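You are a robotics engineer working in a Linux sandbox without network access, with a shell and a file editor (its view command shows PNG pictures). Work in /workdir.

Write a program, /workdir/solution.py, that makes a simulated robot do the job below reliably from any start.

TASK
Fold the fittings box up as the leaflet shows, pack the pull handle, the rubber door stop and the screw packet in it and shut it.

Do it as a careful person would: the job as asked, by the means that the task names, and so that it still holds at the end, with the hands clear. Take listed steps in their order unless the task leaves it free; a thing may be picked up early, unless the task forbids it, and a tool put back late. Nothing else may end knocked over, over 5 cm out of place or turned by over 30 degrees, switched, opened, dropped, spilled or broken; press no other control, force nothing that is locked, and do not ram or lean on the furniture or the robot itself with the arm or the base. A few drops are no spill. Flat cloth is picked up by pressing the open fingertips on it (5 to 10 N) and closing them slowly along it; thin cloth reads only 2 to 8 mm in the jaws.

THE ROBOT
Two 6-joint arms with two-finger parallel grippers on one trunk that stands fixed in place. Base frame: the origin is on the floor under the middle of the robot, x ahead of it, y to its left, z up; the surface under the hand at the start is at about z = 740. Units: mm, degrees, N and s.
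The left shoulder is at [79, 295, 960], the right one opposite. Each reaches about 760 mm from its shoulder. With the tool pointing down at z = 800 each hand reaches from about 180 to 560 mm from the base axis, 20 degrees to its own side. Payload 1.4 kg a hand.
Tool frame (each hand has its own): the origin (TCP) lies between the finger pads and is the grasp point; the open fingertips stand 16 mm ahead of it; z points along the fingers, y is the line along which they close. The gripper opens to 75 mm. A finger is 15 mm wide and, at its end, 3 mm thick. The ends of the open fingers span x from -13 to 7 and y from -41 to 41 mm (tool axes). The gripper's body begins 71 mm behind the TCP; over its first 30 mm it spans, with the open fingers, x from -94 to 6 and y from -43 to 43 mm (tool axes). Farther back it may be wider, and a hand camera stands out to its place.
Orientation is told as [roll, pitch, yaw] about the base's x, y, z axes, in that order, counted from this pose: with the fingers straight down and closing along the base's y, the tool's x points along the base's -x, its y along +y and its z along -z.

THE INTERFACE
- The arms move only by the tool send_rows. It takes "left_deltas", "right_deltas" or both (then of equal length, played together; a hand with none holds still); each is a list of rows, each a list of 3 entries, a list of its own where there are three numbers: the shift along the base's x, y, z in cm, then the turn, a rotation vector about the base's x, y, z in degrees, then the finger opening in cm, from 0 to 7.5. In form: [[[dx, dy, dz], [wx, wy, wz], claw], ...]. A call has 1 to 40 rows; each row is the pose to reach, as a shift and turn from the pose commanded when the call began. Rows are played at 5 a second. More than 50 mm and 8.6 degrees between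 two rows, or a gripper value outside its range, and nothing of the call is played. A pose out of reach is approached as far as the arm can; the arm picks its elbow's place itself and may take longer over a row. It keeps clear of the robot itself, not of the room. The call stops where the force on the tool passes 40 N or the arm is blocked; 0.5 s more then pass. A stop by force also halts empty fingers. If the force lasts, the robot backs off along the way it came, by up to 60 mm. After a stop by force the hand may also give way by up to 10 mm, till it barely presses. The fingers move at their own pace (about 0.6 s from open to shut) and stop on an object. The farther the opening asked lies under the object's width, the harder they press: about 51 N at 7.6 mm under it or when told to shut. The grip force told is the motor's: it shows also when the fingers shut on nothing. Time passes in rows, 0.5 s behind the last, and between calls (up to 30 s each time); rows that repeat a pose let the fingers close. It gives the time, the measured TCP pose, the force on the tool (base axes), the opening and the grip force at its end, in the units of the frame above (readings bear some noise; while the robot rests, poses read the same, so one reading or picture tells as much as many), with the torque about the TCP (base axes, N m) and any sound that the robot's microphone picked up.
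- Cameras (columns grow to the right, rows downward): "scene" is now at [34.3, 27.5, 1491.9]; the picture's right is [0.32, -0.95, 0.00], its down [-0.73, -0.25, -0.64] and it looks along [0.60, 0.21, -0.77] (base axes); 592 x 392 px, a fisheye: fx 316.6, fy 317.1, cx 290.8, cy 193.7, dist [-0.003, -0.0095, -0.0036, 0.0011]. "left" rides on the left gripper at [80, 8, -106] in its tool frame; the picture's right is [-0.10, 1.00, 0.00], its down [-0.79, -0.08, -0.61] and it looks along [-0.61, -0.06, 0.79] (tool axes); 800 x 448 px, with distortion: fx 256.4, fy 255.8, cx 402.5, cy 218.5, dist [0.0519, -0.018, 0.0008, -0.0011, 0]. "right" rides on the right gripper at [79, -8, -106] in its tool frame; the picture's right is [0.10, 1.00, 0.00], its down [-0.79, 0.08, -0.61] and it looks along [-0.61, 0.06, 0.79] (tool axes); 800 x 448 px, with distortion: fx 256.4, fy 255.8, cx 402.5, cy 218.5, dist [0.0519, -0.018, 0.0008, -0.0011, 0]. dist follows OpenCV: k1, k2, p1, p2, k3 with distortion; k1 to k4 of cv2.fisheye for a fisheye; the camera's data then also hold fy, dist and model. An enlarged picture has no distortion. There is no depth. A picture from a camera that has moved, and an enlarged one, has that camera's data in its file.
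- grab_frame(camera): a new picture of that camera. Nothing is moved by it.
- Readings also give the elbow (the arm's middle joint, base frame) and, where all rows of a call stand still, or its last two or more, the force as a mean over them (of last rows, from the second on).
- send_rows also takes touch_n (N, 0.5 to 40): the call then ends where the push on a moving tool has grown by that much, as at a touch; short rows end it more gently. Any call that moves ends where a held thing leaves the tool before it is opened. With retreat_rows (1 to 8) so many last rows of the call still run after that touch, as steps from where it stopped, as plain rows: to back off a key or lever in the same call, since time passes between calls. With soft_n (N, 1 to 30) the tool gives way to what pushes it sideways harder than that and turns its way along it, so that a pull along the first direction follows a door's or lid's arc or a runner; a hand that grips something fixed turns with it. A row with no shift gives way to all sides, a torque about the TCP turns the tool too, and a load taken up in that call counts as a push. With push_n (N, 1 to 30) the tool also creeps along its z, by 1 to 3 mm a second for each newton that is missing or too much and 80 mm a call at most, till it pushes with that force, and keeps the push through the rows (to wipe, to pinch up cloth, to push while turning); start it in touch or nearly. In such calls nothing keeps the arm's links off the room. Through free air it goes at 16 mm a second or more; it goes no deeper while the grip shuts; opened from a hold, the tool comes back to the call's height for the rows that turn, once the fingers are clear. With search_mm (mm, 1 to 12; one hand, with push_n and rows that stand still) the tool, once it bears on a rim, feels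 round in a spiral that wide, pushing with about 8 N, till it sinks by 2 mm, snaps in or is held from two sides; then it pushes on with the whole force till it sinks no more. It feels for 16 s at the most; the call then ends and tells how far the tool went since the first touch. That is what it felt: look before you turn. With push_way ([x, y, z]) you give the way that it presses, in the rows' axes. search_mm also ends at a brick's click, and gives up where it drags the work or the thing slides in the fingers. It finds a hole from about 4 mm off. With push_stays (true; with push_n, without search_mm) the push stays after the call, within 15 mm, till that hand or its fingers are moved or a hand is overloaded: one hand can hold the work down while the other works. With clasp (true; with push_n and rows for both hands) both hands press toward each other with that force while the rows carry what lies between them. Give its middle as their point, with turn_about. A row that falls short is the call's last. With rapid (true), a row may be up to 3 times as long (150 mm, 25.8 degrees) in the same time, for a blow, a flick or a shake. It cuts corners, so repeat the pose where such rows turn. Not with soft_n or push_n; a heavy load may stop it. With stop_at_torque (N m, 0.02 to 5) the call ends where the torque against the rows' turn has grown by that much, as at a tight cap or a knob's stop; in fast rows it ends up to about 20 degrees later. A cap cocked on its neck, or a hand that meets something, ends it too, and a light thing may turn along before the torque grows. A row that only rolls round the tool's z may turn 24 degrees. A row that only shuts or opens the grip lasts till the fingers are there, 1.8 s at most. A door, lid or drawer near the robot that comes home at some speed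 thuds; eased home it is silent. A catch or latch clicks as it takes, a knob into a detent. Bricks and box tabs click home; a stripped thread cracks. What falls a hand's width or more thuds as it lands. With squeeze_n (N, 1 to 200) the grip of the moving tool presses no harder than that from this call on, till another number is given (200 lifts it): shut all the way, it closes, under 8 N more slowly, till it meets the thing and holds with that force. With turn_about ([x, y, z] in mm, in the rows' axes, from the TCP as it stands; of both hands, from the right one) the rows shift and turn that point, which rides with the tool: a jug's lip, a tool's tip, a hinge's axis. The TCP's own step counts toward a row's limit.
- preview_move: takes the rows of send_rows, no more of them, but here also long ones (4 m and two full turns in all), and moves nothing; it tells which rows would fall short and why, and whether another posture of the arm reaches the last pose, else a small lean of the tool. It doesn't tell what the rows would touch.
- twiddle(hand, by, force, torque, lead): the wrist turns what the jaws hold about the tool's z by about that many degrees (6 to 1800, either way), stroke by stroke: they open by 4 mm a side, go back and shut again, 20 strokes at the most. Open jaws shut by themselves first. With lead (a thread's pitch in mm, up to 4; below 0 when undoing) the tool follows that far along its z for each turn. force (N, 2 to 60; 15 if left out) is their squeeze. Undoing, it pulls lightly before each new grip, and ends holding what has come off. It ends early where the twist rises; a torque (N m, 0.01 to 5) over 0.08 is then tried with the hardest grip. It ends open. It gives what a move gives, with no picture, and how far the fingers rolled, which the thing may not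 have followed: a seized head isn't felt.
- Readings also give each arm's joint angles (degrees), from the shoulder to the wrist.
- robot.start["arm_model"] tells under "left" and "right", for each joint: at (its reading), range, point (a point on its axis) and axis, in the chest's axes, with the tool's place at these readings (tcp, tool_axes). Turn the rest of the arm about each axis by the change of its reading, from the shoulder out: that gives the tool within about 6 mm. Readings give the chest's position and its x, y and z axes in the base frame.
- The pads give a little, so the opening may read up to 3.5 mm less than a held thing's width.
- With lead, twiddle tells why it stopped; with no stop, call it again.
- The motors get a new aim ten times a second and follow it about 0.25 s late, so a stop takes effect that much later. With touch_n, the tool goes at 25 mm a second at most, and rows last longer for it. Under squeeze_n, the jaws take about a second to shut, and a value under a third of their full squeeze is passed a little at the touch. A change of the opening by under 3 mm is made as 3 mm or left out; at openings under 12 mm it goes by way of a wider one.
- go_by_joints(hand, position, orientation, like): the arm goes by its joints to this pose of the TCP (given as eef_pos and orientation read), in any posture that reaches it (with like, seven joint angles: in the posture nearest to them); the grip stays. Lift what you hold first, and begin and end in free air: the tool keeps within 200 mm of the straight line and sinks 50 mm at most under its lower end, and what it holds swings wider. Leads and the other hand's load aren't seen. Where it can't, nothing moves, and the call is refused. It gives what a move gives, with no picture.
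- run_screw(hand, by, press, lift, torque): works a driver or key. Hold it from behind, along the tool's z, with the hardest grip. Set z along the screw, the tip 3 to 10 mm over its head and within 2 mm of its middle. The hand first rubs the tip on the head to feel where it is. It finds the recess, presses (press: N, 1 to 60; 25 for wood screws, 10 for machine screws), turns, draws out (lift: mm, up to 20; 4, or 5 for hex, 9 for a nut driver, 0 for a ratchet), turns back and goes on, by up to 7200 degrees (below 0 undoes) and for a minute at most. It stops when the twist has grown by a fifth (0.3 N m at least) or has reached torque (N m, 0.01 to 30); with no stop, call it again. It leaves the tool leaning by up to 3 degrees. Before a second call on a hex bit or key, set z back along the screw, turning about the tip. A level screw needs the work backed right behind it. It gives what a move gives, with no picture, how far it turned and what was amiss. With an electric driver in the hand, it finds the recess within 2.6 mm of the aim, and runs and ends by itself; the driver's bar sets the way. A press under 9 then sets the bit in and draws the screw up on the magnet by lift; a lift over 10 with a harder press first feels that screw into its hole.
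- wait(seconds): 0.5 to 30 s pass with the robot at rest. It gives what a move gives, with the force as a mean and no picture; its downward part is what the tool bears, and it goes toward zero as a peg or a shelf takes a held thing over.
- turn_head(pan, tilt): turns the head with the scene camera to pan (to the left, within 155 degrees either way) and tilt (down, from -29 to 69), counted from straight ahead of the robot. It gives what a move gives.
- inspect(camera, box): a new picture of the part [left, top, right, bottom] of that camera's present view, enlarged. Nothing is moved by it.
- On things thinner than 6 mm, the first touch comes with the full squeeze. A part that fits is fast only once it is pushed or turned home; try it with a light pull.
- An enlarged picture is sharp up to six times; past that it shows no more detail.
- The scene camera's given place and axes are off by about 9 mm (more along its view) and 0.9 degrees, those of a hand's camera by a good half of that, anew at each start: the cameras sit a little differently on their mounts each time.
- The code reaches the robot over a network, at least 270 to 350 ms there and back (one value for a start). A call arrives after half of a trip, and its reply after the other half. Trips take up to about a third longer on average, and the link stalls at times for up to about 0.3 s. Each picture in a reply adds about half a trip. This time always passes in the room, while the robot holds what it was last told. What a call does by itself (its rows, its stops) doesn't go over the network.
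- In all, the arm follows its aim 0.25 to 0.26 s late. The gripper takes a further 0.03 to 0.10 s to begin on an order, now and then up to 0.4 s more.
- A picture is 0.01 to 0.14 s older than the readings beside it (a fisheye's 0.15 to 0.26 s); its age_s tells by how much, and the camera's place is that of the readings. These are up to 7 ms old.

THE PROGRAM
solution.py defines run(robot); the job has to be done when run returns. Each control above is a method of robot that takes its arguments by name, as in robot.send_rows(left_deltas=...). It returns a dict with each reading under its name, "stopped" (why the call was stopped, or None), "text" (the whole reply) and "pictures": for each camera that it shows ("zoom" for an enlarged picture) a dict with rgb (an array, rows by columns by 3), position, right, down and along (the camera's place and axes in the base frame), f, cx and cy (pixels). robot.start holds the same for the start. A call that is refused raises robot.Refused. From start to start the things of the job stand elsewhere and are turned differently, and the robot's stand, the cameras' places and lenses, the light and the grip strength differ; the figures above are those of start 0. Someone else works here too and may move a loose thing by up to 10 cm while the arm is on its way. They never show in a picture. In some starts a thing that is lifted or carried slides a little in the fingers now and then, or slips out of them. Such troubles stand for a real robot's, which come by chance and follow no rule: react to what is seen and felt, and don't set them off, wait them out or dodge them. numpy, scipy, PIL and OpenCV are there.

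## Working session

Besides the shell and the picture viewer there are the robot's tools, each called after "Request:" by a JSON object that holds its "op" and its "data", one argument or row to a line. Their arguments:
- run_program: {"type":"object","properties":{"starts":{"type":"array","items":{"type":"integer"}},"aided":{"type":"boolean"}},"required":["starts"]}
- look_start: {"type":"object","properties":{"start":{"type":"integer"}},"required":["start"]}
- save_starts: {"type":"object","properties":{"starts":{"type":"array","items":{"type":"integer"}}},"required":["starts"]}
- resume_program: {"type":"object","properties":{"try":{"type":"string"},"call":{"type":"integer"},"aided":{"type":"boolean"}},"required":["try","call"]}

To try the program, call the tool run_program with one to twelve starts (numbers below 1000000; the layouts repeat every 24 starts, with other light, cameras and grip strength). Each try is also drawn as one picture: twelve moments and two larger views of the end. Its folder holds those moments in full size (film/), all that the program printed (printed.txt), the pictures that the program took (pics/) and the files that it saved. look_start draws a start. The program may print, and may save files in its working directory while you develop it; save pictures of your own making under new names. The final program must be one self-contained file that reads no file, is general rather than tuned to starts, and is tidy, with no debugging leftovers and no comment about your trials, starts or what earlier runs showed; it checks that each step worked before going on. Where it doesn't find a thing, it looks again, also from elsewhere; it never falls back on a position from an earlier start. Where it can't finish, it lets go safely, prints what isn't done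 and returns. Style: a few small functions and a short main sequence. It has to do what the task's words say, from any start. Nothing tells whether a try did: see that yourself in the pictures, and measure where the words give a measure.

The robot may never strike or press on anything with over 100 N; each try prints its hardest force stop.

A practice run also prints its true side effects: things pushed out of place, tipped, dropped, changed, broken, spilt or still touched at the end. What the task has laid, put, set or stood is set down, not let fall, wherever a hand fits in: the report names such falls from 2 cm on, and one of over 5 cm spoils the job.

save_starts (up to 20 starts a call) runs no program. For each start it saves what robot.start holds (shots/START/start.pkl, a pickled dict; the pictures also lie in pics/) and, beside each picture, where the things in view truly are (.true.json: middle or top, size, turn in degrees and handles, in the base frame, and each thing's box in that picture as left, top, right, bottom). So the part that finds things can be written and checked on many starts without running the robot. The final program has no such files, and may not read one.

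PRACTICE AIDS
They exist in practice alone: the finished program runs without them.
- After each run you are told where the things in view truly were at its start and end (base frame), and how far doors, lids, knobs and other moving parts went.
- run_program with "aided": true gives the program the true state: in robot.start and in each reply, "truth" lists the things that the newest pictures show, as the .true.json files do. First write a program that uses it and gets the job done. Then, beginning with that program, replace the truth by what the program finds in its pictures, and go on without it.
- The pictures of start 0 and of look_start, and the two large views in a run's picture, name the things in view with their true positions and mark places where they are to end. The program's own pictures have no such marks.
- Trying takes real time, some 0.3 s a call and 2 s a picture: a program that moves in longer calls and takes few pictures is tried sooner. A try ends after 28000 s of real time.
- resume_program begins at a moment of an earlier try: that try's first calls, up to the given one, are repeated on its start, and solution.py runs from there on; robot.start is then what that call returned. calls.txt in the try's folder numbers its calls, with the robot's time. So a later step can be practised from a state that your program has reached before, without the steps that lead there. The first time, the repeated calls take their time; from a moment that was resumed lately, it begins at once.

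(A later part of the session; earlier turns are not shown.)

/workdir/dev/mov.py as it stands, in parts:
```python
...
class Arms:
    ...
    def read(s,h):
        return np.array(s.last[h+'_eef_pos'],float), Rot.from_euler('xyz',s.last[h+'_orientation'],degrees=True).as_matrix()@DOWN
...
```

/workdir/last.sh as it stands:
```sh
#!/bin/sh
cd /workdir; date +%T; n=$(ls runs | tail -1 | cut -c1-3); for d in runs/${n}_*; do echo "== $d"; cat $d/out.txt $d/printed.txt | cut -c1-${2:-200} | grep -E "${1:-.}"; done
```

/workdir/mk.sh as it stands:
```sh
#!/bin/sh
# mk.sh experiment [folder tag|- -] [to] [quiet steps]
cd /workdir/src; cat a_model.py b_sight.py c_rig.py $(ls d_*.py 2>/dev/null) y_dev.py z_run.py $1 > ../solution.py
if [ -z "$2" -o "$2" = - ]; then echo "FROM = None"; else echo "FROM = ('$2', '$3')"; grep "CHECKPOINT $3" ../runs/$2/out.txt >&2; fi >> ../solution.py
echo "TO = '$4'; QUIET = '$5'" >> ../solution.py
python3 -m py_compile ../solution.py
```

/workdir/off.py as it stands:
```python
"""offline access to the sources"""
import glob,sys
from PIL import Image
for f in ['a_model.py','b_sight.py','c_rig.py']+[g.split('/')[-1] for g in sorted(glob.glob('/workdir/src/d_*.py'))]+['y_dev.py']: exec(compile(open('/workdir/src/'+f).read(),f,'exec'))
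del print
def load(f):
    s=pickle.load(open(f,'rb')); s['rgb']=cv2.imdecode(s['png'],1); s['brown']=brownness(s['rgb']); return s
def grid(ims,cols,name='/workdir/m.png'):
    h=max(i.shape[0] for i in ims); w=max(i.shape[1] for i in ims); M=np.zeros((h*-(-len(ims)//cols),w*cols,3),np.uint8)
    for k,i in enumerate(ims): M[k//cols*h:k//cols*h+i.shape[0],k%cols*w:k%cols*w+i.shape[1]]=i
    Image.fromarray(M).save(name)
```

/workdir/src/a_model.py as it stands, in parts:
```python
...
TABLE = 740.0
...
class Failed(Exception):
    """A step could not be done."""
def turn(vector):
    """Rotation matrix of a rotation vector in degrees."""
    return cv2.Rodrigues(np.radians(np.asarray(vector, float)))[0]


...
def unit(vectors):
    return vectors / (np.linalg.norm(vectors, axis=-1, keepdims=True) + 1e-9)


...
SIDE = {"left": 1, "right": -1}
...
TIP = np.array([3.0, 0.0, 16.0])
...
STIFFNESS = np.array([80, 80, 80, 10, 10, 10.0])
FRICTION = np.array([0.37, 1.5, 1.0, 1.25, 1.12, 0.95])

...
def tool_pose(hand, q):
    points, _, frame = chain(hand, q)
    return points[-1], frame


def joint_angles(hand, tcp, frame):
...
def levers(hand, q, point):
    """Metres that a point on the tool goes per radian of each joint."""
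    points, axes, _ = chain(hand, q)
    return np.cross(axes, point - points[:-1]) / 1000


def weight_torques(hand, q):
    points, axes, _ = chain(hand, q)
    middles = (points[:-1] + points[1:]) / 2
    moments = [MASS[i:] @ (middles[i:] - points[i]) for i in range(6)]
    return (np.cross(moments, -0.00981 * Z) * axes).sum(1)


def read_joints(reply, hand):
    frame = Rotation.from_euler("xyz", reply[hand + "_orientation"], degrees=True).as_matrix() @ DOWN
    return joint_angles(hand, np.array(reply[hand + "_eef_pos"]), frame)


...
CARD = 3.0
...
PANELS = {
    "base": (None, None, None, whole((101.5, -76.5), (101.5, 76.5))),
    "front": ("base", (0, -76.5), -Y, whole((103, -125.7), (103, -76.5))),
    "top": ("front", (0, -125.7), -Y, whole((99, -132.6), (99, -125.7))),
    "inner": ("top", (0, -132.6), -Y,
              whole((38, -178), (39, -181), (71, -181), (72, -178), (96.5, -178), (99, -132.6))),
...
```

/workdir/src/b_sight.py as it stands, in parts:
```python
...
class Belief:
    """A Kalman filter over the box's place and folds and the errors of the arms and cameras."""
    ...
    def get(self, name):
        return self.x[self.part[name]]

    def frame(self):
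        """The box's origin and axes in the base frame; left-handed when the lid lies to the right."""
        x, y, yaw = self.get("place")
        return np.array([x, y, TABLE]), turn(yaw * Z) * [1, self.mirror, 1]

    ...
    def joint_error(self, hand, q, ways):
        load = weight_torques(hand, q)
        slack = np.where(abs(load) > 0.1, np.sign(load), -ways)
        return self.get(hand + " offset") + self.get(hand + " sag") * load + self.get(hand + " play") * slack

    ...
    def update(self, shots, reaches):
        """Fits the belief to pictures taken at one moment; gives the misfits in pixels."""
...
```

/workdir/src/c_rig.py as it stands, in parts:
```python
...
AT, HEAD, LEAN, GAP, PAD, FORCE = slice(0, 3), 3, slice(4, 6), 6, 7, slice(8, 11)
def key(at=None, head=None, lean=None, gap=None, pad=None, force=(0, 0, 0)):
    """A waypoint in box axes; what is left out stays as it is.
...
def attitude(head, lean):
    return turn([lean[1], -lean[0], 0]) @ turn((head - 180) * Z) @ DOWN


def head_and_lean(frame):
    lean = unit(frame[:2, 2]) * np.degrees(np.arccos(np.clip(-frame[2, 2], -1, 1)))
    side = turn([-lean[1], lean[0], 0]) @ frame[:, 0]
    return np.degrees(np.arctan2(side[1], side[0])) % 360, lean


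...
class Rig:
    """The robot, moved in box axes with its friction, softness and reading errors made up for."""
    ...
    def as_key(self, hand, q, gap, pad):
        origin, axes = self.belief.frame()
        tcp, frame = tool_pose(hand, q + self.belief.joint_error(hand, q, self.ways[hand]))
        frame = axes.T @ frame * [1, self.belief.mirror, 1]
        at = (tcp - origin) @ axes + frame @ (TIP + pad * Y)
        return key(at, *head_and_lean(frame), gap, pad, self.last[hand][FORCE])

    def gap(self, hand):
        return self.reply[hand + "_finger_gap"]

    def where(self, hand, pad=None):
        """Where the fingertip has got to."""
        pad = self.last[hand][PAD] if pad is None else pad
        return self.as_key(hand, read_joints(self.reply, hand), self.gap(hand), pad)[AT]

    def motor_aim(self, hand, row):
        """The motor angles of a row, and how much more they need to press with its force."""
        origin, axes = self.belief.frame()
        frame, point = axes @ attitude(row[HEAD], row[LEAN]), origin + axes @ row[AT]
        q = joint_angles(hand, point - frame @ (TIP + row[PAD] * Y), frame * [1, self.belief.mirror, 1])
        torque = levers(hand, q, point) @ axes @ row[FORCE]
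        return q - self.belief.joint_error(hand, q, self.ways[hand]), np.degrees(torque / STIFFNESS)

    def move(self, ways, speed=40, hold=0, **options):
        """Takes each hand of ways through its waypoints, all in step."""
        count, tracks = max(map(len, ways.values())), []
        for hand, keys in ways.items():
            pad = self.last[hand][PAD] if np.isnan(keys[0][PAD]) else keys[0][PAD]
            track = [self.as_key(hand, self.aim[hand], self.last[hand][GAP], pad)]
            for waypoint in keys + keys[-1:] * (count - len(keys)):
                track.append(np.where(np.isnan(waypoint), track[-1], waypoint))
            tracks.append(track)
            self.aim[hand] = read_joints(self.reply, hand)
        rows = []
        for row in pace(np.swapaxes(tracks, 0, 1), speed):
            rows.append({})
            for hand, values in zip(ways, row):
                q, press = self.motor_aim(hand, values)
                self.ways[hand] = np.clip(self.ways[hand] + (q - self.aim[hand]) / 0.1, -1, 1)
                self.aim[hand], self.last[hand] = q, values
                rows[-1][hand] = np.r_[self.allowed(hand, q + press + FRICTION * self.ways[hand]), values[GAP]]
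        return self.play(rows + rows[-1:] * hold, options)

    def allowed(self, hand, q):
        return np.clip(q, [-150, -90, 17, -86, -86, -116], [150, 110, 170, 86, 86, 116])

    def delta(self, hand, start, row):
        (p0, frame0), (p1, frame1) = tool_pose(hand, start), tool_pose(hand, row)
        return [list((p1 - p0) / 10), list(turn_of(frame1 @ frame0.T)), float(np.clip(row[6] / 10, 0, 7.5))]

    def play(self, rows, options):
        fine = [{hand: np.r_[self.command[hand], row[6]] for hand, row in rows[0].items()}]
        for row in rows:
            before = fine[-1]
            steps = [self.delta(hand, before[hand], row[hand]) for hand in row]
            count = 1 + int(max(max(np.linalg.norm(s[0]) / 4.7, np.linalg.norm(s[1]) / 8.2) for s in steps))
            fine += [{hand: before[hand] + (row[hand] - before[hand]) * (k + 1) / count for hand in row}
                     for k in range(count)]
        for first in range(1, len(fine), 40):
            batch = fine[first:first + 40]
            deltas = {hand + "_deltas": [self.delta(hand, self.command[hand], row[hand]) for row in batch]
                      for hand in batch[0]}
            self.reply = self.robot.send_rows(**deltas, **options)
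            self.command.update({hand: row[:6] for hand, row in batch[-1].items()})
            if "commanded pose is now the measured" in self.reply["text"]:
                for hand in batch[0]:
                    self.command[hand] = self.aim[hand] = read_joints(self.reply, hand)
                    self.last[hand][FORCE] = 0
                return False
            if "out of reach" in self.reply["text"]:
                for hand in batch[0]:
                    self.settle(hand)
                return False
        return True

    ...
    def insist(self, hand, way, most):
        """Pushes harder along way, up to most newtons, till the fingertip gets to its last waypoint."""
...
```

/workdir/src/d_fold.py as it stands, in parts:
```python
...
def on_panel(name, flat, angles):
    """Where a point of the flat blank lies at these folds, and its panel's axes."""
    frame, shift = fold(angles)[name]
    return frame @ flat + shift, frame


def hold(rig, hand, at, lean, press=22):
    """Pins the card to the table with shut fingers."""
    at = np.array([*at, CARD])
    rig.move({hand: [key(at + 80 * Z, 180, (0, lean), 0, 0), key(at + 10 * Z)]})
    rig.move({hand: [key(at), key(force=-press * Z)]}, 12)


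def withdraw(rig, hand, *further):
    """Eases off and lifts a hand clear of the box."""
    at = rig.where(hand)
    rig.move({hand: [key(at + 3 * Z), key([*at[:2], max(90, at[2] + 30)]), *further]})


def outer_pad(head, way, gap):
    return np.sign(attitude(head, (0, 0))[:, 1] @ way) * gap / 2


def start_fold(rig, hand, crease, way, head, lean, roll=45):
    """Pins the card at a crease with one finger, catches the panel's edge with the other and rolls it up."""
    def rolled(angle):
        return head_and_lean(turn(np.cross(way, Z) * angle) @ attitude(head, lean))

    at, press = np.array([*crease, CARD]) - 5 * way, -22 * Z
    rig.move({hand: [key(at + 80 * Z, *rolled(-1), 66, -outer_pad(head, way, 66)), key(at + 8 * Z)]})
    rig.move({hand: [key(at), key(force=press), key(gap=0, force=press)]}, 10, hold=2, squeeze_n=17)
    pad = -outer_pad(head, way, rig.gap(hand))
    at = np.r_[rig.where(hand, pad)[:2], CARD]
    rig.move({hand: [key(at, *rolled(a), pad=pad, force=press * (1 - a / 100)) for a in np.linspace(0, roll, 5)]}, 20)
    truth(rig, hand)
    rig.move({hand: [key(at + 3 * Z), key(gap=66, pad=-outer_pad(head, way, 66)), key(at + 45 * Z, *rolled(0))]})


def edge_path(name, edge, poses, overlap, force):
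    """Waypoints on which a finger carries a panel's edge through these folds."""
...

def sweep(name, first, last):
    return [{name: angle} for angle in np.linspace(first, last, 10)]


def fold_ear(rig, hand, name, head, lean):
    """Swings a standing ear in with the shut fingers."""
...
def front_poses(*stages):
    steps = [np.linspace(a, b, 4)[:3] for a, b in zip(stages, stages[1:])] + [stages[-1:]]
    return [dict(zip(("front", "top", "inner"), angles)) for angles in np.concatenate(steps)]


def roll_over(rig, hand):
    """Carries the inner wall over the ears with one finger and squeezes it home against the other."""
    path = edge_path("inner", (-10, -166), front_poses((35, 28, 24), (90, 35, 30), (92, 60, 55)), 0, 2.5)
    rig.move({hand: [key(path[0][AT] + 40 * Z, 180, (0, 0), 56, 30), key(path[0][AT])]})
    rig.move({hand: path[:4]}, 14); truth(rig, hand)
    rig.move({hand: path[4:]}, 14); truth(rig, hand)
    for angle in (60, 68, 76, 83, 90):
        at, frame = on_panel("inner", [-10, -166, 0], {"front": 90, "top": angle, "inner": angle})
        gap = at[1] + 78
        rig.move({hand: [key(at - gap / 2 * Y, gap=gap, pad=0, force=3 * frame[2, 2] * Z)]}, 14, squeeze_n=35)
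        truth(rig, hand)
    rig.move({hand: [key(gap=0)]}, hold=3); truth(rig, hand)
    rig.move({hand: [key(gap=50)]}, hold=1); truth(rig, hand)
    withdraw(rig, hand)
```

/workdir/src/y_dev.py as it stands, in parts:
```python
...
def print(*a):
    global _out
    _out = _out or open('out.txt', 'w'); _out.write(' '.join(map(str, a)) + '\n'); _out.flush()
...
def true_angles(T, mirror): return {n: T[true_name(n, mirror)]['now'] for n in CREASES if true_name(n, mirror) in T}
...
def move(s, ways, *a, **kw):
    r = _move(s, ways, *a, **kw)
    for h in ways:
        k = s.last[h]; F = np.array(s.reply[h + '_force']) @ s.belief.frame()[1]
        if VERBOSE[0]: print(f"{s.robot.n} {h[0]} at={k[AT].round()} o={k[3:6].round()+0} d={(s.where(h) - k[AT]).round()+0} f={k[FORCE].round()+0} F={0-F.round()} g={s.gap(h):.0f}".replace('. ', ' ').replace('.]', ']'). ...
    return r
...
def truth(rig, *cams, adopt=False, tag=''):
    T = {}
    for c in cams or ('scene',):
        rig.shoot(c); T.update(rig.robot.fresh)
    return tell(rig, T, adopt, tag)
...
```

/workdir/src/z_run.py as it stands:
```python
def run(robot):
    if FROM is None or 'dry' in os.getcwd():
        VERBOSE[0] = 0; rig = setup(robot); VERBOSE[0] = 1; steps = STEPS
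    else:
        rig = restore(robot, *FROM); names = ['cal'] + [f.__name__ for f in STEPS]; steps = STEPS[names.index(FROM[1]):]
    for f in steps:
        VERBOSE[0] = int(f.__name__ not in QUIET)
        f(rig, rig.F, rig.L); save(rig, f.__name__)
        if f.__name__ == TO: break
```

```bash
cd /workdir; ./last.sh
```

```text
10:22:15
== runs/021_start18
27 r at=-15 55 13 o=180 0 -38 d=-1 0 0 f=0 0 0 F=-1 0 -2 g=0
28 r at=-15 55 3 o=180 0 -38 d=-8 5 -7 f=0 0 -22 F=1 -3 -27 g=0
29 l at=96 -50 11 o=270 -1 20 d=0 1 0 f=0 0 0 F=0 0 -1 g=66
30 l at=96 -50 3 o=270 -1 20 d=-3 1 -4 f=0 0 -22 F=4 0 -24 g=56
31 l at=99 -49 3 o=278 43 22 d=-5 0 -7 f=0 0 -12 F=-2 0 -13 g=43
   T 32  [383.  96.  -1.] tilt 0 fs=47
33 l at=99 -49 48 o=270 0 20 d=0 1 1 f=0 0 0 F=7 0 0 g=66
   T 34  [383.  96.  -1.] tilt 0 fs=21
35 l at=156 -50 7 o=271 -1 20 d=-2 0 -1 f=0 0 0 F=0 0 -2 g=75
36 l at=67 -50 17 o=271 0 20 d=11 2 7 f=-1 0 -4 F=-3 1 -9 g=75
37 l at=67 -50 17 o=271 -1 20 d=8 2 5 f=-3 0 -6 F=-3 1 -11 g=75
38 l at=67 -50 17 o=271 -1 20 d=6 2 3 f=-4 0 -9 F=-4 0 -12 g=75
39 l at=67 -50 17 o=270 -1 20 d=6 2 3 f=-4 0 -10 F=-1 2 -12 g=75
   T 40  [383.  97.  -1.] tilt 0 fs=142 ffe=-17 fbe=-17
41 l at=85 -48 90 o=270 -1 20 d=2 -1 -4 f=0 0 0 F=0 0 3 g=75
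   T 42  [383.  97.  -1.] tilt 0 fs=81 ffe=-4 fbe=-4
43 l at=-96 -50 11 o=270 1 20 d=-7 -3 -4 f=0 0 0 F=-1 0 -3 g=66
NOTE 44 ["left hand out of reach, approached as far as the arm can: row 5 (row 5: the arm would meet the robot's body; short by 6.0 mm and 1.0 degrees)"]
45 l at=-96 -50 3 o=270 1 20 d=-7 -2 0 f=0 0 0 F=2 1 -10 g=66
NOTE 46 ["left hand out of reach, approached as far as the arm can: row 2 (row 2: the arm would meet the robot's body; short by 4.0 mm and 1.0 degrees)"]
47 l at=-104 -52 3 o=262 -43 22 d=6 2 1 f=0 0 0 F=2 1 -7 g=44
   T 48  [383.  97.  -1.] tilt 0 fs=81 fbe=-4 ns=1
49 l at=-104 -52 48 o=270 0 20 d=-1 5 0 f=0 0 0 F=0 -1 3 g=67
   T 50  [383.  97.  -1.] tilt 0 fs=81 fbe=-4
51 l at=-156 -50 7 o=270 0 20 d=-10 -3 -1 f=0 0 0 F=1 0 -5 g=75
52 l at=-67 -50 17 o=270 0 20 d=9 1 -3 f=1 0 -4 F=4 1 -1 g=75
   T 53  [383.  97.  -1.] tilt 0 fs=81 ffe=-4 fbe=-4
54 l at=-70 -49 85 o=270 0 20 d=0 -1 -1 f=0 0 0 F=0 1 3 g=75
   T 55  [383.  97.  -1.] tilt 0 fs=81 ffe=-4 fbe=-4
CHECKPOINT sides 55
NOTE 56 ['stopped in row 35 (left hand): the force on the tool passed its limit at 53 N (the readings are from after the stop); the commanded pose is now the measured one']
56 l at=-128 -102 -27 o=110 5 10 d=-14 -1 29 f=0 0 0 F=0 3 -8 g=0
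57 l at=-128 -42 27 o=109 2 11 d=0 -2 -4 f=0 0 -1 F=2 3 -2 g=0
   T 58  [383.  97.  -1.] tilt 0 fs=81 fbe=-4
59 l at=-128 -112 73 o=109 2 11 d=0 -1 -1 f=0 0 0 F=-1 -1 3 g=0
   T 60  [383.  97.  -1.] tilt 0 fs=81 fbe=-4
61 l at=133 -102 23 o=110 5 10 d=-2 -2 -2 f=0 0 0 F=0 0 -2 g=0
62 l at=80 -42 32 o=110 5 10 d=7 -1 1 f=1 0 0 F=4 3 0 g=0
   T 63  [357.  83.   7.] tilt 0 fs=81 ffe=1 fbe=-4
64 l at=95 -112 89 o=110 5 10 d=-3 -1 -5 f=0 0 0 F=-1 0 2 g=0
   T 65  [351.  85.  10.] tilt 0 fs=81 ffe=1 fbe=-4
66 l at=0 -120 110 o=180 0 30 d=-2 -1 -1 f=0 0 0 F=-4 -1 0 g=0
67 r at=0 140 110 o=180 0 -20 d=52 -68 93 f=0 0 0 F=7 -1 2 g=0
68 l at=-15 -10 13 o=180 0 28 d=-2 -2 -3 f=0 0 0 F=-2 1 -3 g=0
69 l at=-15 -10 3 o=180 0 28 d=-3 -3 -4 f=0 0 -12 F=3 0 -15 g=0
70 r at=-128 102 -27 o=235 12 -15 d=62 -65 85 f=0 0 0 F=0 0 -3 g=0
71 r at=-128 42 27 o=235 12 -15 d=61 -65 79 f=0 0 -1 F=2 -4 -1 g=0
   T 72  [352.  85.  10.] tilt 0 fs=81 ffe=1 fbe=-4
73 r at=-128 112 73 o=235 12 -15 d=63 -70 84 f=0 0 0 F=1 1 3 g=0
   T 74  [352.  85.  10.] tilt 0 fs=81 ffe=1 fbe=-4
75 r at=133 102 23 o=235 12 -15 d=58 -68 91 f=0 0 0 F=0 1 -3 g=0
NOTE 76 ['right hand out of reach, approached as far as the arm can: row 9 (row 9: the arm would meet the other arm; short by 8.0 mm and 0.0 degrees)']
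77 r at=80 42 32 o=235 12 -15 d=58 -57 94 f=0 0 0 F=0 -1 0 g=0
   T 78  [352.  85.  10.] tilt 0 fs=81 ffe=1 fbe=-4
CLOSE 79 9
79 r at=95 112 89 o=233 32 -25 d=-4 -2 -6 f=0 0 0 F=0 0 2 g=0
   T 80  [352.  85.  10.] tilt 0 fs=81 ffe=1 fbe=-4
81 r at=0 140 110 o=180 0 -20 d=-2 1 -1 f=0 0 0 F=5 -1 0 g=0
82 l at=0 -180 110 o=180 0 0 d=0 0 -1 f=0 0 0 F=-1 -2 3 g=0
   T 83  [351.  86.  10.] tilt 0 fs=81 ffe=1 fbe=-4
CHECKPOINT ears 83
84 r at=-25 48 13 o=180 0 -30 d=-2 0 0 f=0 0 0 F=0 1 -2 g=0
85 r at=-25 48 3 o=180 0 -30 d=-7 3 -6 f=0 0 -22 F=0 0 -24 g=0
86 l at=-10 -121 11 o=180 0 1 d=-4 -3 -5 f=0 0 0 F=-1 1 -2 g=66
87 l at=-10 -121 3 o=180 0 1 d=-6 0 -5 f=0 0 -22 F=4 1 -23 g=55
CLOSE 88 8
88 l at=-16 -126 3 o=180 0 -45 d=-2 0 -5 f=0 0 -12 F=4 3 -14 g=43
   T 89  [351.  86.  10.] tilt 0 top=10 inner=37 fs=81 ffe=1 fbe=-4
CLOSE 90 16
90 l at=-16 -126 48 o=180 0 0 d=-3 -3 -2 f=0 0 0 F=-3 -2 2 g=66
   T 91  [351.  86.  10.] tilt 0 inner=15 fs=81 ffe=1 fbe=-4
92 l at=-10 -185 8 o=180 0 0 d=-5 -3 -4 f=0 0 0 F=0 1 -1 g=75
CLOSE 93 21
93 l at=-10 -36 39 o=180 0 0 d=-7 -5 -4 f=0 -1 -2 F=2 0 -3 g=75
   T 94  [351.  86.  10.] tilt 0 inner=15 fs=81 ffe=1 fbe=-4
95 l at=-17 -53 105 o=180 -1 0 d=2 -3 -2 f=0 0 0 F=-1 -1 2 g=75
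   T 96  [351.  86.  10.] tilt 0 inner=15 fs=81 ffe=1 fbe=-4
CHECKPOINT front 96
97 l at=-10 -123 69 o=180 0 0 d=-3 -5 -5 f=0 0 0 F=0 -1 -2 g=57
98 l at=-10 -43 72 o=180 0 0 d=0 0 -5 f=0 1 -1 F=3 3 -1 g=57
   T 99  [351.  86.  10.] tilt 0 inner=15 fs=81 ffe=1 fbe=-4
100 l at=-10 -38 40 o=180 -1 0 d=-9 -8 -6 f=0 -1 -2 F=1 -1 -3 g=57
   T 101  [351.  86.  10.] tilt 0 inner=15 fs=81 ffe=1 fbe=-4
102 l at=-10 -59 39 o=180 -1 0 d=-4 -4 -5 f=0 0 -3 F=3 2 -1 g=39
   T 103  [351.  86.  10.] tilt 0 inner=15 fs=81 ffe=1 fbe=-4
104 l at=-10 -62 30 o=180 -1 0 d=-4 -1 -7 f=0 0 -2 F=1 -1 -2 g=32
   T 105  [351.  86.  10.] tilt 0 inner=15 fs=81 ffe=1 fbe=-4
106 l at=-10 -65 24 o=180 -1 0 d=-3 -1 -5 f=0 0 -1 F=1 0 -2 g=25
   T 107  [351.  86.  10.] tilt 0 inner=15 fs=81 ffe=1 fbe=-4
108 l at=-10 -69 19 o=180 -1 0 d=-1 -1 -1 f=0 0 -1 F=2 -1 -2 g=19
   T 109  [351.  86.  10.] tilt 0 inner=15 fs=81 ffe=1 fbe=-4
110 l at=-10 -73 17 o=180 -1 0 d=-2 -1 -4 f=0 0 0 F=0 -2 -2 g=10
   T 111  [351.  86.  10.] tilt 0 inner=15 fs=81 ffe=1 fbe=-4
112 l at=-10 -73 17 o=180 -1 0 d=-2 -2 -3 f=0 0 0 F=2 2 0 g=0
   T 113  [351.  86.  10.] tilt 0 inner=15 fs=81 ffe=1 fbe=-4
114 l at=-10 -73 17 o=180 -1 0 d=-2 -3 -3 f=0 0 0 F=2 2 -1 g=50
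   T 115  [351.  86.  10.] tilt 0 inner=15 fs=81 ffe=1 fbe=-4
116 l at=-12 -76 90 o=180 -1 0 d=0 -3 -2 f=0 0 0 F=0 -1 3 g=50
   T 118  [351.  86.  10.] tilt 0 inner=15 fs=81 ffe=1 fbe=-4
CHECKPOINT over 118
```

```bash
cd /workdir; python3 - <<'E'
s=open('src/c_rig.py').read()
s=s.replace('''in self.reply["text"]:
                for hand in batch[0]:
                    self.command[hand] = self.aim''','''in self.reply["text"]:
                for hand in SIDE:
                    self.command[hand] = self.aim''')
open('src/c_rig.py','w').write(s)
s=open('src/y_dev.py').read()
s=s.replace("""        if VERBOSE[0]:""","""        pickle.dump((s.robot.n, h, s.aim[h], s.command[h], read_joints(s.reply, h), s.ways[h], k, r), open('moves.pkl', 'ab'))
        if VERBOSE[0]:""")
open('src/y_dev.py','w').write(s)
E
cat > src/e12.py <<'E'
import re
def probe(rig, F, L):
    for y in (0, 70, 140, 210):
        out = []
        for head, lean, z in ((270, (0, 0), 0), (270, (0, 0), -40), (270, (0, 20), -40), (270, (0, -20), -40), (270, (0, 35), -40), (270, (0, -40), -40), (180, (0, 0), 0), (180, (0, 0), 80), (180, (0, 40), 0), (180, (0, 0), 200)):
            rows = []
            for x in np.arange(340, 140, -5):
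                o, ax = rig.belief.frame(); k = key((np.array([x, y, 740 + z]) - o) @ ax, head, lean, 60, 0)
                rows.append(rig.delta(F, rig.command[F], np.r_[rig.motor_aim(F, k)[0], 60]))
            t = rig.robot.preview_move(**{F + '_deltas': rows})['text']
            m = re.search(r'row (\d+): ([^;)]*)', t)
            out.append((345 - 5 * int(m[1]), m[2][-9:]) if m else t[:80])
        print(y, out)
    print(t[:900])
    r = np.random.default_rng(0)
    for i in range(50):
        ks = {F: key([r.uniform(-80, 100), r.uniform(-200, -60), r.uniform(25, 90)], r.uniform(170, 270), r.uniform([0, 0], [20, 25]), 40, 0),
              L: key([r.uniform(-80, 100), r.uniform(230, 330), r.uniform(25, 90)], r.uniform(90, 190), r.uniform([0, -25], [20, 0]), 40, 0)}
        rig.move({h: [k] for h, k in ks.items()}, 40 if i % 2 else 14)
STEPS = [probe]
E
./mk.sh e12.py 018_start18 cal x probe
```

```text
CHECKPOINT cal 26
```

Request:
{"op": "resume_program", "data": {
  "try": "018_start18",
  "call": 26,
  "aided": true
}}

```text
start 18: the program ran to its end; ended at 260 s after 90 calls; force stops 0; side effects: none; picture: runs/022_start18/film.png
truly, at the start (base frame, mm): fittings box middle [418.0, 125.0, 741.0], turned 176.0 degrees; pull handle middle [531.0, 391.0, 750.0], turned -100.0 degrees; fittings box inside top [417.0, 123.0, 743.0], turned 176.0 degrees; rubber door stop middle [724.0, 457.0, 750.0], turned -167.0 degrees; screw packet middle [626.0, -102.0, 750.0], turned 10.0 degrees; fittings box right lid wing middle [288.0, -67.0, 741.0], turned to 0.0 degrees (shut 90.0, open 0.0); fittings box right back ear middle [285.0, 33.0, 741.0], turned to 0.0 degrees (shut 90.0, open 0.0); fittings box lid middle [404.0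, -72.0, 741.0], turned to 0.0 degrees (shut 90.0, open 0.0); fittings box back wall middle [410.0, 24.0, 741.0], turned to -0.0 degrees (shut 90.0, open 0.0); fittings box right side middle [292.0, 133.0, 741.0], turned to 0.0 degrees (shut 90.0, open 0.0); fittings box lid flap middle [397.0, -163.0, 741.0], turned to 0.0 degrees (shut 90.0, open 0.0); hanger screw middle [420.0, 553.0, 762.0], turned 0.0 degrees; hanger screw middle [420.0, 578.0, 762.0], turned 0.0 degrees; hanger screw middle [420.0, 603.0, 762.0], turned 0.0 degrees; screw block middle [420.0, 590.0, 750.0], turned -90.0 degrees; hanger screw middle [420.0, 628.0, 762.0], turned 0.0 degrees
truly, at the end (base frame, mm): fittings box middle [383.0, 96.0, 742.0], turned 179.0 degrees; pull handle middle [531.0, 391.0, 750.0], turned -100.0 degrees; fittings box inside top [383.0, 94.0, 743.0], turned 179.0 degrees; rubber door stop middle [724.0, 457.0, 750.0], turned -167.0 degrees; screw packet middle [626.0, -102.0, 750.0], turned 10.0 degrees; fittings box lid flap middle [376.0, -193.0, 742.0], turned to 0.0 degrees (shut 90.0, open 0.0); fittings box inner wall middle [387.0, 252.0, 742.0], turned to -0.0 degrees (shut 90.0, open 0.0); fittings box wall top middle [386.0, 225.0, 742.0], turned to -0.0 degrees (shut 90.0, open 0.0); fittings box right front ear middle [260.0, 202.0, 742.0], turned to 0.0 degrees (shut 90.0, open 0.0); fittings box lid middle [378.0, -101.0, 741.0], turned to 0.0 degrees (shut 90.0, open 0.0); fittings box front wall middle [385.0, 197.0, 742.0], turned to 0.0 degrees (shut 90.0, open 0.0); fittings box left lid wing middle [493.0, -107.0, 742.0], turned to 0.0 degrees (shut 90.0, open 0.0); fittings box right side middle [257.0, 99.0, 742.0], turned to 0.0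 degrees (shut 90.0, open 0.0); fittings box right lid wing middle [262.0, -101.0, 742.0], turned to 0.0 degrees (shut 90.0, open 0.0); fittings box back wall middle [380.0, -5.0, 742.0], turned to -0.0 degrees (shut 90.0, open 0.0); fittings box left back ear middle [506.0, -8.0, 742.0], turned to 0.0 degrees (shut 90.0, open 0.0)
truly, parts that move: fittings box right lid wing turns from 90 (shut) to 0 (open) degrees: 0 at the start, 0 to 0 on the way, 0 at the end; fittings box right back ear turns from 90 (shut) to 0 (open) degrees: 0 at the start, 0 to 0 on the way, 0 at the end; fittings box lid turns from 90 (shut) to 0 (open) degrees: 0 at the start, 0 to 0 on the way, 0 at the end; fittings box back wall turns from 90 (shut) to 0 (open) degrees: -0 at the start, -0 to -0 on the way, -0 at the end; fittings box right side turns from 90 (shut) to 0 (open) degrees: 0 at the start, 0 to 0 on the way, 0 at the end; fittings box lid flap turns from 90 (shut) to 0 (open) degrees: 0 at the start, 0 to 0 on the way, 0 at the end; fittings box inner wall turns from 90 (shut) to 0 (open) degrees: -0 at the start, -0 to -0 on the way, -0 at the end; fittings box wall top turns from 90 (shut) to 0 (open) degrees: -0 at the start, -0 to -0 on the way, -0 at the end
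```

```bash
cd /workdir; ./last.sh . 400; cat > fr.py <<'E'
from off import *
np.set_printoptions(precision=2)
def moves(d):
    f=open(f'runs/{d}/moves.pkl','rb'); M=[]
    while True:
        try: M.append(pickle.load(f))
        except EOFError: return M
if __name__=='__main__':
  for d in sys.argv[1:]:
    for h in SIDE:
        M=[m for m in moves(d) if m[1]==h and m[7] and not m[6][FORCE].any() and m[6][2]>20]
        E=np.array([m[3]-m[4] for m in M]); W=np.array([m[5] for m in M]); G=np.array([weight_torques(h,m[4]) for m in M])
        for j in range(6):
            A=np.c_[np.ones(len(M)),W[:,j],G[:,j]-G[:,j].mean(),W[:,j]*(abs(G[:,j])-abs(G[:,j]).mean())]
            c=np.linalg.lstsq(A,E[:,j],rcond=1e-3)[0]
            print(h,j,len(M),c,'G',G[:,j].mean().round(2),G[:,j].std().round(2),'res',(E[:,j]-A@c).std().round(2),'now',np.sqrt(((E[:,j]-FRICTION[j]*W[:,j])**2).mean()).round(2))
E
python3 fr.py $(ls runs | tail -1)
```

```text
10:24:54
== runs/022_start18
0 [(230, "ot's body"), (210, "ot's body"), (230, "ot's body"), (340, 'other arm'), (230, "ot's body"), (340, ' shoulder'), (250, "ot's body"), (165, "ot's body"), (260, "ot's body"), 'every row is in reach']
70 [(230, "ot's body"), (210, "ot's body"), (225, "ot's body"), (200, "ot's body"), (225, "ot's body"), (210, "ot's body"), (250, "ot's body"), (165, "ot's body"), (260, "ot's body"), 'every row is in reach']
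140 [(230, "ot's body"), (210, "ot's body"), (225, "ot's body"), (195, "ot's body"), (225, "ot's body"), (205, "ot's body"), (250, "ot's body"), (165, "ot's body"), (260, "ot's body"), 'every row is in reach']
210 [(225, "ot's body"), (205, "ot's body"), (225, "ot's body"), (195, "ot's body"), (225, "ot's body"), (200, "ot's body"), (250, "ot's body"), (165, "ot's body"), (260, "ot's body"), 'every row is in reach']
every row is in reach
CHECKPOINT probe 116
left 0 50 [-0.    0.49  0.    0.  ] G 0.0 0.0 res 0.1 now 0.16
left 1 50 [-0.28  1.49  0.03  0.15] G 7.37 1.58 res 0.15 now 0.27
left 2 50 [-0.1   0.97 -0.26  0.25] G 4.26 0.24 res 0.24 now 0.27
left 3 50 [-0.07  1.27 -0.13  0.18] G 0.26 0.16 res 0.26 now 0.27
left 4 50 [ 0.05  1.18 -0.33 -0.16] G -0.03 0.1 res 0.16 now 0.19
left 5 50 [ 0.03  1.05 -2.63 -2.36] G 0.0 0.03 res 0.15 now 0.21
right 0 50 [-0.04  0.51  0.    0.  ] G 0.0 0.0 res 0.1 now 0.18
right 1 50 [-0.26  1.5  -0.02  0.13] G 7.19 1.44 res 0.18 now 0.28
right 2 50 [-0.13  1.1   0.15  0.08] G 4.14 0.32 res 0.23 now 0.28
right 3 50 [-0.19  1.15 -0.21 -0.25] G 0.25 0.16 res 0.26 now 0.32
right 4 50 [-0.11  1.04 -0.17 -0.33] G 0.05 0.11 res 0.14 now 0.19
right 5 50 [-0.05  1.01 -1.76 -0.11] G -0.01 0.03 res 0.16 now 0.2
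```

```bash
cd /workdir; python3 - <<'E'
s=open('src/a_model.py').read()
s=s.replace("FRICTION = np.array([0.37, 1.5, 1.0, 1.25, 1.12, 0.95])","FRICTION = np.array([0.45, 0.48, 0.45, 1.17, 1.1, 1.0])")
open('src/a_model.py','w').write(s)
s=open('src/c_rig.py').read()
s=s.replace('''                rows[-1][hand] = np.r_[self.allowed(hand, q + press + FRICTION * self.ways[hand]), values[GAP]]''','''                load = weight_torques(hand, q)
                drag = (FRICTION + 0.14 * abs(load)) * self.ways[hand] - 0.033 * load
                rows[-1][hand] = np.r_[self.allowed(hand, q + press + drag), values[GAP]]''')
s=s.replace('''    def allowed(self, hand, q):
''','''    def allowed(self, hand, q):
        """The nearest angles that keep within the joints' ranges and ahead of the trunk."""
        tcp, frame = tool_pose(hand, q)
        short = max(228 - tcp[0], 172 - tcp[0] - 85 * frame[0, 0])
        if short > 0 and tcp[2] < TABLE + 90:
            q = joint_angles(hand, tcp + short * X, frame)
''')
open('src/c_rig.py','w').write(s)
s=open('src/d_fold.py').read()
a=s.index('def start_fold'); b=s.index('def sweep')
s=s[:a]+'''def rolled(head, lean, way, angle):
    """The heading and lean of a hand that has turned with a panel by this angle."""
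    return head_and_lean(turn(np.cross(way, Z) * angle) @ attitude(head, lean))


def start_fold(rig, hand, crease, way, head, lean, roll=47):
    """Pins the card at a crease with one finger, catches the panel's edge with the other and rolls it up."""
    at, press, pad = np.array([*crease, CARD]) - 5 * way, -22 * Z, -outer_pad(head, way, 66)
    rig.move({hand: [key(at + 80 * Z, *rolled(head, lean, way, -1), 66, pad), key(at + 8 * Z)]})
    rig.move({hand: [key(at), key(force=press), key(gap=0, force=press)]}, 10, hold=2, squeeze_n=17)
    inner = -outer_pad(head, way, rig.gap(hand))
    at = np.r_[rig.where(hand, inner)[:2], CARD]
    rig.move({hand: [key(at, *rolled(head, lean, way, angle), pad=inner, force=press * (1 - angle / 100))
                     for angle in np.linspace(0, roll, 5)]}, 20)
    truth(rig, hand)
    rig.move({hand: [key(at + 3 * Z), key(gap=66, pad=pad), key(at + 45 * Z, head, lean)]})


def bend(rig, hand, name, edge, poses, force, head, lean, wedge=2):
    """Takes a panel's raised edge with the inside of the outer finger and carries it through these folds."""
    way, path = PANELS[name][2], []
    for share, angles in zip(np.linspace(0, 1, len(poses)), poses):
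        at, frame = on_panel(name, [*edge, 0], angles)
        pose = rolled(head, lean, way, -wedge * (1 - share))
        finger = turn(np.cross(way, Z) * -wedge * (1 - share)) @ Z
        at = at - 2 * frame @ way - 10 * (finger if frame[:, 2] @ finger > 0 else frame @ way)
        path.append(key([*at[:2], max(at[2], 2)], *pose, force=frame[:, 2] * force * (0.25 + 0.75 * share)))
    at = path[0][AT] + (11 + wedge / 5) * way
    rig.move({hand: [key(at + 35 * Z, path[0][HEAD], path[0][LEAN], 70, outer_pad(head, way, 70)), key(at)]})
    rig.move({hand: path}, 14, hold=1)
    rig.insist(hand, unit(path[-1][FORCE]), 2 * force)
    truth(rig, hand)
    at = rig.where(hand)
    rig.move({hand: [key(at + 25 * Z + 12 * way), key(at + 70 * Z + 12 * way)]}, 20)


'''+s[b:]
s=s.replace('''    path = edge_path("inner", (-10, -166), front_poses((35, 28, 24), (90, 35, 30), (92, 60, 55)), 0, 2.5)
''','''    path = [on_panel("inner", [-10, -166, 0], angles) for angles in front_poses((35, 24, 24), (90, 35, 30), (92, 58, 55))]
    path = [key(at, force=2 * frame[:, 2]) for at, frame in path]
''')
open('src/d_fold.py','w').write(s)
s=open('src/y_dev.py').read()
s+='''

def need(rig, cam, **low):
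    A = true_angles(truth(rig, *cam.split(), adopt=True), rig.belief.mirror)
    for n, a in A.items():
        if a < low.get(short(n), -99): raise Failed(n)
'''
open('src/y_dev.py','w').write(s)
s=open('src/z_run.py').read()
s=s.replace("        f(rig, rig.F, rig.L); save","        try: f(rig, rig.F, rig.L)\n        except Failed as e: print('FAILED', e); return\n        save")
open('src/z_run.py','w').write(s)
E
cat > src/e9.py <<'E'
def sides(rig, F, L):
    hold(rig, L, (-15, 55), -38)
    for n, s, lean in (('far side', 1, (0, 20)), ('near side', -1, (0, 5))):
        start_fold(rig, F, (s * 101.5, -50), s * X, 270, lean); need(rig, F, **{short(n): 12})
        bend(rig, F, n, (s * 150.5, -50), sweep(n, 22, 146), 4.5, 270, lean); need(rig, F, **{short(n): 60})
def ears(rig, F, L):
    for n in ('near', 'far'):
        fold_ear(rig, F, n + ' front ear', 110, (5, 10)); need(rig, F, **{n[0] + 'fe': 50})
    withdraw(rig, F, key((0, -120, 110), 180, (0, 30)))
    withdraw(rig, L, key((0, 140, 110), 180, (0, -20)))
    hold(rig, F, (-15, -10), 28, 12)
    for n in ('near', 'far'):
        fold_ear(rig, L, n + ' back ear', 235, (12, -15)); need(rig, L, **{n[0] + 'be': 50})
    withdraw(rig, L, key((0, 140, 110), 180, (0, -20)))
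    withdraw(rig, F, key((0, -180, 110), 180, (0, 0))); truth(rig, 'scene', adopt=True)
def front(rig, F, L):
    hold(rig, L, (-25, 48), -30)
    start_fold(rig, F, (-10, -125.7), -Y, 180, (0, 0), 47); need(rig, F, inner=5)
    bend(rig, F, 'inner', (-10, -178), front_poses((0, 0, 12), (45, 12, 20), (90, 20, 28), (92, 55, 60)), 2, 180, (0, 0), 35); need(rig, F, front=30)
def over(rig, F, L):
    roll_over(rig, F); truth(rig, F, 'scene', adopt=True)
STEPS = [sides, ears, front, over]
E
./mk.sh e9.py 018_start18 cal x sides; python3 dry.py
```

```text
CHECKPOINT cal 21
CLIP 36 right [ 45.4  25.1 138.8  17.2  -8.9 -44.7]
CLIP 39 right [ 43.2  17.9 128.7  39.4 -13.1 -46.5]
CHECKPOINT cal 26
```

Request:
{"op": "resume_program", "data": {
  "try": "018_start18",
  "call": 26,
  "aided": true
}}

```text
start 18: the program ran to its end; ended at 102 s after 22 calls; force stops 0; side effects: fit box is still touched; picture: runs/023_start18/film.png
truly, at the start (base frame, mm): fittings box middle [418.0, 125.0, 741.0], turned 176.0 degrees; pull handle middle [531.0, 391.0, 750.0], turned -100.0 degrees; fittings box inside top [417.0, 123.0, 743.0], turned 176.0 degrees; rubber door stop middle [724.0, 457.0, 750.0], turned -167.0 degrees; screw packet middle [626.0, -102.0, 750.0], turned 10.0 degrees; fittings box right lid wing middle [288.0, -67.0, 741.0], turned to 0.0 degrees (shut 90.0, open 0.0); fittings box right back ear middle [285.0, 33.0, 741.0], turned to 0.0 degrees (shut 90.0, open 0.0); fittings box lid middle [404.0, -72.0, 741.0], turned to 0.0 degrees (shut 90.0, open 0.0); fittings box back wall middle [410.0, 24.0, 741.0], turned to -0.0 degrees (shut 90.0, open 0.0); fittings box right side middle [292.0, 133.0, 741.0], turned to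 0.0 degrees (shut 90.0, open 0.0); fittings box lid flap middle [397.0, -163.0, 741.0], turned to 0.0 degrees (shut 90.0, open 0.0); hanger screw middle [420.0, 553.0, 762.0], turned 0.0 degrees; hanger screw middle [420.0, 578.0, 762.0], turned 0.0 degrees; hanger screw middle [420.0, 603.0, 762.0], turned 0.0 degrees; screw block middle [420.0, 590.0, 750.0], turned -90.0 degrees; hanger screw middle [420.0, 628.0, 762.0], turned 0.0 degrees
truly, at the end (base frame, mm): fittings box middle [383.0, 96.0, 741.0], turned 179.0 degrees; pull handle middle [531.0, 391.0, 750.0], turned -100.0 degrees; fittings box inside top [383.0, 95.0, 743.0], turned 179.0 degrees; rubber door stop middle [724.0, 457.0, 750.0], turned -167.0 degrees; screw packet middle [626.0, -102.0, 750.0], turned 10.0 degrees; fittings box back wall middle [381.0, -5.0, 741.0], turned to 0.0 degrees (shut 90.0, open 0.0); fittings box right front ear middle [260.0, 202.0, 742.0], turned to 0.0 degrees (shut 90.0, open 0.0); fittings box right side middle [257.0, 99.0, 741.0], turned to 0.0 degrees (shut 90.0, open 0.0); fittings box right back ear middle [255.0, -1.0, 742.0], turned to 0.0 degrees (shut 90.0, open 0.0); fittings box left back ear middle [487.0, -7.0, 765.0], turned to -0.9 degrees (shut 90.0, open 0.0); fittings box lid middle [379.0, -101.0, 742.0], turned to -0.0 degrees (shut 90.0, open 0.0); fittings box left side middle [489.0, 94.0, 766.0], turned to 78.9 degrees (shut 90.0, open 0.0); fittings box front wall middle [386.0, 198.0, 742.0], turned to 0.0 degrees (shut 90.0, open 0.0); fittings box wall top middle [386.0, 226.0, 742.0], turned to -0.0 degrees (shut 90.0, open 0.0); fittings box right lid wing middle [263.0, -101.0, 742.0], turned to 0.0 degrees (shut 90.0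, open 0.0); fittings box inner wall middle [387.0, 253.0, 742.0], turned to -0.0 degrees (shut 90.0, open 0.0)
truly, parts that move: fittings box right lid wing turns from 90 (shut) to 0 (open) degrees: 0 at the start, 0 to 0 on the way, 0 at the end; fittings box right back ear turns from 90 (shut) to 0 (open) degrees: 0 at the start, 0 to 0 on the way, 0 at the end; fittings box lid turns from 90 (shut) to 0 (open) degrees: 0 at the start, 0 to 0 on the way, -0 at the end; fittings box back wall turns from 90 (shut) to 0 (open) degrees: -0 at the start, -0 to -0 on the way, 0 at the end; fittings box right side turns from 90 (shut) to 0 (open) degrees: 0 at the start, 0 to 0 on the way, 0 at the end; fittings box lid flap turns from 90 (shut) to 0 (open) degrees: 0 at the start, 0 to 0 on the way, 0 at the end; fittings box inner wall turns from 90 (shut) to 0 (open) degrees: -0 at the start, -0 to -0 on the way, -0 at the end; fittings box wall top turns from 90 (shut) to 0 (open) degrees: -0 at the start, -0 to -0 on the way, -0 at the end
```

```bash
cd /workdir; ./last.sh
```

```text
10:26:54
== runs/023_start18
   T 32  [383.  96.  -2.] tilt 0 fs=50
   T 34  [383.  96.  -2.] tilt 0 fs=23
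   T 40  [383.  96.  -1.] tilt 0 fs=138 ffe=-7 fbe=-7
   T 42  [383.  96.  -1.] tilt 0 fs=79 ffe=-1 fbe=-1
CLIP 44 left [-44.6  22.7 142.8  14.1   7.8  46.5]
   T 46  [383.  96.  -1.] tilt 0 fs=79 fbe=-1
   T 48  [383.  96.  -1.] tilt 0 fs=79 fbe=-1
FAILED near side
```

```bash
cd /workdir; cat > mv.py <<'E'
from fr import *
import glob
np.set_printoptions(precision=1)
d=sys.argv[1]; ck=sorted(glob.glob(f'runs/{d}/ck_*')) or sorted(glob.glob(f'runs/*_{d.split("_")[1]}/ck_cal*'))
dd,b,n=pickle.load(open(ck[-1],'rb')); r=Rig.__new__(Rig); r.__dict__.update(dd); r.belief=Belief([0,0,0],1); r.belief.__dict__.update(b)
for n,h,aim,cmd,q,w,k,ok in moves(d):
    if int(sys.argv[2])<=n<=int(sys.argv[3]):
        r.ways[h]=w; print(n,h[0],k[:8],'got',r.as_key(h,q,0,k[PAD])[:6])
E
python3 mv.py 023_start18 29 31; python3 mv.py 023_start18 43 47; python3 mv.py 018_start18 52 57;  python3 mv.py 020_start18 30 82 2>&1 | tail -1; sed -n '43,46p' runs/023_start18/calls.txt | cut -c1-200
```

```text
29 l [ 96.5 -50.   11.  269.8  -1.   20.   66.   33. ] got [ 95.6 -48.4  10.7 270.   -1.3  19.9]
30 l [ 96.5 -50.    3.  269.8  -1.   20.    0.   33. ] got [ 93.6 -48.8  -0.7 270.   -1.5  19.6]
31 l [ 99.  -48.8   3.  278.8  44.9  22.3   0.   27.6] got [ 95.  -48.5  -2.3 279.2  43.9  23. ]
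43 l [-96.5 -50.   11.  270.    1.    5.   66.  -33. ] got [-98.3 -50.   12.1 269.4   1.    4.8]
44 l [-96.5 -50.    3.  270.    1.    5.    0.  -33. ] got [-90.7 -49.7  -0.8 269.7  -1.3   6. ]
45 l [-103.6  -50.8    3.   267.8  -46.9    5.6    0.   -20.4] got [-86.6 -52.4 -14.1 269.6 -42.4   4.8]
47 l [-103.6  -50.8   48.   270.     0.     5.    66.   -33. ] got [-105.5  -50.4   47.4  269.4   -0.2    5. ]
FileNotFoundError: [Errno 2] No such file or directory: 'runs/020_start18/moves.pkl'
43 90.0 s send_rows
44 93.1 s send_rows
45 97.0 s send_rows
46 97.3 s grab_frameTraceback (most recent call last):
  File "/workdir/mv.py", line 6, in <module>
    for n,h,aim,cmd,q,w,k,ok in moves(d):
                                ~~~~~^^^
  File "/workdir/fr.py", line 4, in moves
    f=open(f'runs/{d}/moves.pkl','rb'); M=[]
FileNotFoundError: [Errno 2] No such file or directory: 'runs/018_start18/moves.pkl'
```

```bash
cd /workdir; python3 - <<'E'
s=open('src/c_rig.py').read()
s=s.replace('''            q = joint_angles(hand, tcp + short * X, frame)
''','''            lever = levers(hand, q, tcp + frame @ TIP) @ X
            q = q + np.degrees(lever / STIFFNESS * short / 1000 / (lever**2 @ (1 / STIFFNESS)))
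''')
open('src/c_rig.py','w').write(s)
s=open('src/d_fold.py').read()
s=s.replace("rolled(head, lean, way, -1), 66","rolled(head, lean, way, -2.2), 66").replace("squeeze_n=17","squeeze_n=16")
open('src/d_fold.py','w').write(s)
s=open('src/y_dev.py').read()
s=s.replace("if a < low.get(short(n), -99):","if a < low.get(short(n), -99) and 'dry' not in os.getcwd():")
open('src/y_dev.py','w').write(s)
E
./mk.sh e9.py 018_start18 cal x sides; python3 dry.py
```

```text
CHECKPOINT cal 21
CLIP 36 right [ 46.   24.7 139.8  16.1  -8.2 -44.1]
CLIP 39 right [ 43.2  17.9 128.7  39.4 -13.1 -46.5]
CLIP 41 right [ 49.   10.4 136.9  29.7  -4.  -41.5]
CHECKPOINT sides 45
CHECKPOINT ears 72
CHECKPOINT front 85
CHECKPOINT over 107
CHECKPOINT cal 26
```

Request:
{"op": "resume_program", "data": {
  "try": "018_start18",
  "call": 26,
  "aided": true
}}

```text
start 18: the program ran to its end; ended at 74 s after 8 calls; force stops 0; side effects: fit box is still touched; picture: runs/024_start18/film.png
truly, at the start (base frame, mm): fittings box middle [418.0, 125.0, 741.0], turned 176.0 degrees; pull handle middle [531.0, 391.0, 750.0], turned -100.0 degrees; fittings box inside top [417.0, 123.0, 743.0], turned 176.0 degrees; rubber door stop middle [724.0, 457.0, 750.0], turned -167.0 degrees; screw packet middle [626.0, -102.0, 750.0], turned 10.0 degrees; fittings box right lid wing middle [288.0, -67.0, 741.0], turned to 0.0 degrees (shut 90.0, open 0.0); fittings box right back ear middle [285.0, 33.0, 741.0], turned to 0.0 degrees (shut 90.0, open 0.0); fittings box lid middle [404.0, -72.0, 741.0], turned to 0.0 degrees (shut 90.0, open 0.0); fittings box back wall middle [410.0, 24.0, 741.0], turned to -0.0 degrees (shut 90.0, open 0.0); fittings box right side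 middle [292.0, 133.0, 741.0], turned to 0.0 degrees (shut 90.0, open 0.0); fittings box lid flap middle [397.0, -163.0, 741.0], turned to 0.0 degrees (shut 90.0, open 0.0); hanger screw middle [420.0, 553.0, 762.0], turned 0.0 degrees; hanger screw middle [420.0, 578.0, 762.0], turned 0.0 degrees; hanger screw middle [420.0, 603.0, 762.0], turned 0.0 degrees; screw block middle [420.0, 590.0, 750.0], turned -90.0 degrees; hanger screw middle [420.0, 628.0, 762.0], turned 0.0 degrees
truly, at the end (base frame, mm): fittings box middle [383.0, 96.0, 741.0], turned 178.0 degrees; pull handle middle [531.0, 391.0, 750.0], turned -100.0 degrees; fittings box inside top [383.0, 94.0, 743.0], turned 178.0 degrees; rubber door stop middle [724.0, 457.0, 750.0], turned -167.0 degrees; screw packet middle [626.0, -102.0, 750.0], turned 10.0 degrees; fittings box back wall middle [381.0, -5.0, 741.0], turned to 0.0 degrees (shut 90.0, open 0.0); fittings box left side middle [509.0, 93.0, 743.0], turned to 3.7 degrees (shut 90.0, open 0.0); fittings box left front ear middle [512.0, 195.0, 743.0], turned to 0.0 degrees (shut 90.0, open 0.0); fittings box right back ear middle [255.0, -1.0, 742.0], turned to 0.0 degrees (shut 90.0, open 0.0); fittings box right side middle [257.0, 99.0, 742.0], turned to 0.0 degrees (shut 90.0, open 0.0); fittings box lid middle [378.0, -101.0, 742.0], turned to -0.0 degrees (shut 90.0, open 0.0); fittings box left back ear middle [507.0, -8.0, 743.0], turned to 0.0 degrees (shut 90.0, open 0.0); fittings box front wall middle [386.0, 197.0, 742.0], turned to 0.0 degrees (shut 90.0, open 0.0); fittings box right lid wing middle [262.0, -101.0, 742.0], turned to 0.0 degrees (shut 90.0, open 0.0); fittings box wall top middle [387.0, 225.0, 742.0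], turned to -0.0 degrees (shut 90.0, open 0.0); fittings box inner wall middle [387.0, 253.0, 742.0], turned to -0.0 degrees (shut 90.0, open 0.0)
truly, parts that move: fittings box right lid wing turns from 90 (shut) to 0 (open) degrees: 0 at the start, 0 to 0 on the way, 0 at the end; fittings box right back ear turns from 90 (shut) to 0 (open) degrees: 0 at the start, 0 to 0 on the way, 0 at the end; fittings box lid turns from 90 (shut) to 0 (open) degrees: 0 at the start, 0 to 0 on the way, -0 at the end; fittings box back wall turns from 90 (shut) to 0 (open) degrees: -0 at the start, -0 to -0 on the way, 0 at the end; fittings box right side turns from 90 (shut) to 0 (open) degrees: 0 at the start, 0 to 0 on the way, 0 at the end; fittings box lid flap turns from 90 (shut) to 0 (open) degrees: 0 at the start, 0 to 0 on the way, 0 at the end; fittings box inner wall turns from 90 (shut) to 0 (open) degrees: -0 at the start, -0 to -0 on the way, -0 at the end; fittings box wall top turns from 90 (shut) to 0 (open) degrees: -0 at the start, -0 to -0 on the way, -0 at the end
```

```bash
cd /workdir; ./last.sh
```

```text
10:29:02
== runs/024_start18
   T 32  [383.  96.  -2.] tilt 0 fs=2
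   T 34  [383.  96.  -2.] tilt 0 fs=4
FAILED far side
```

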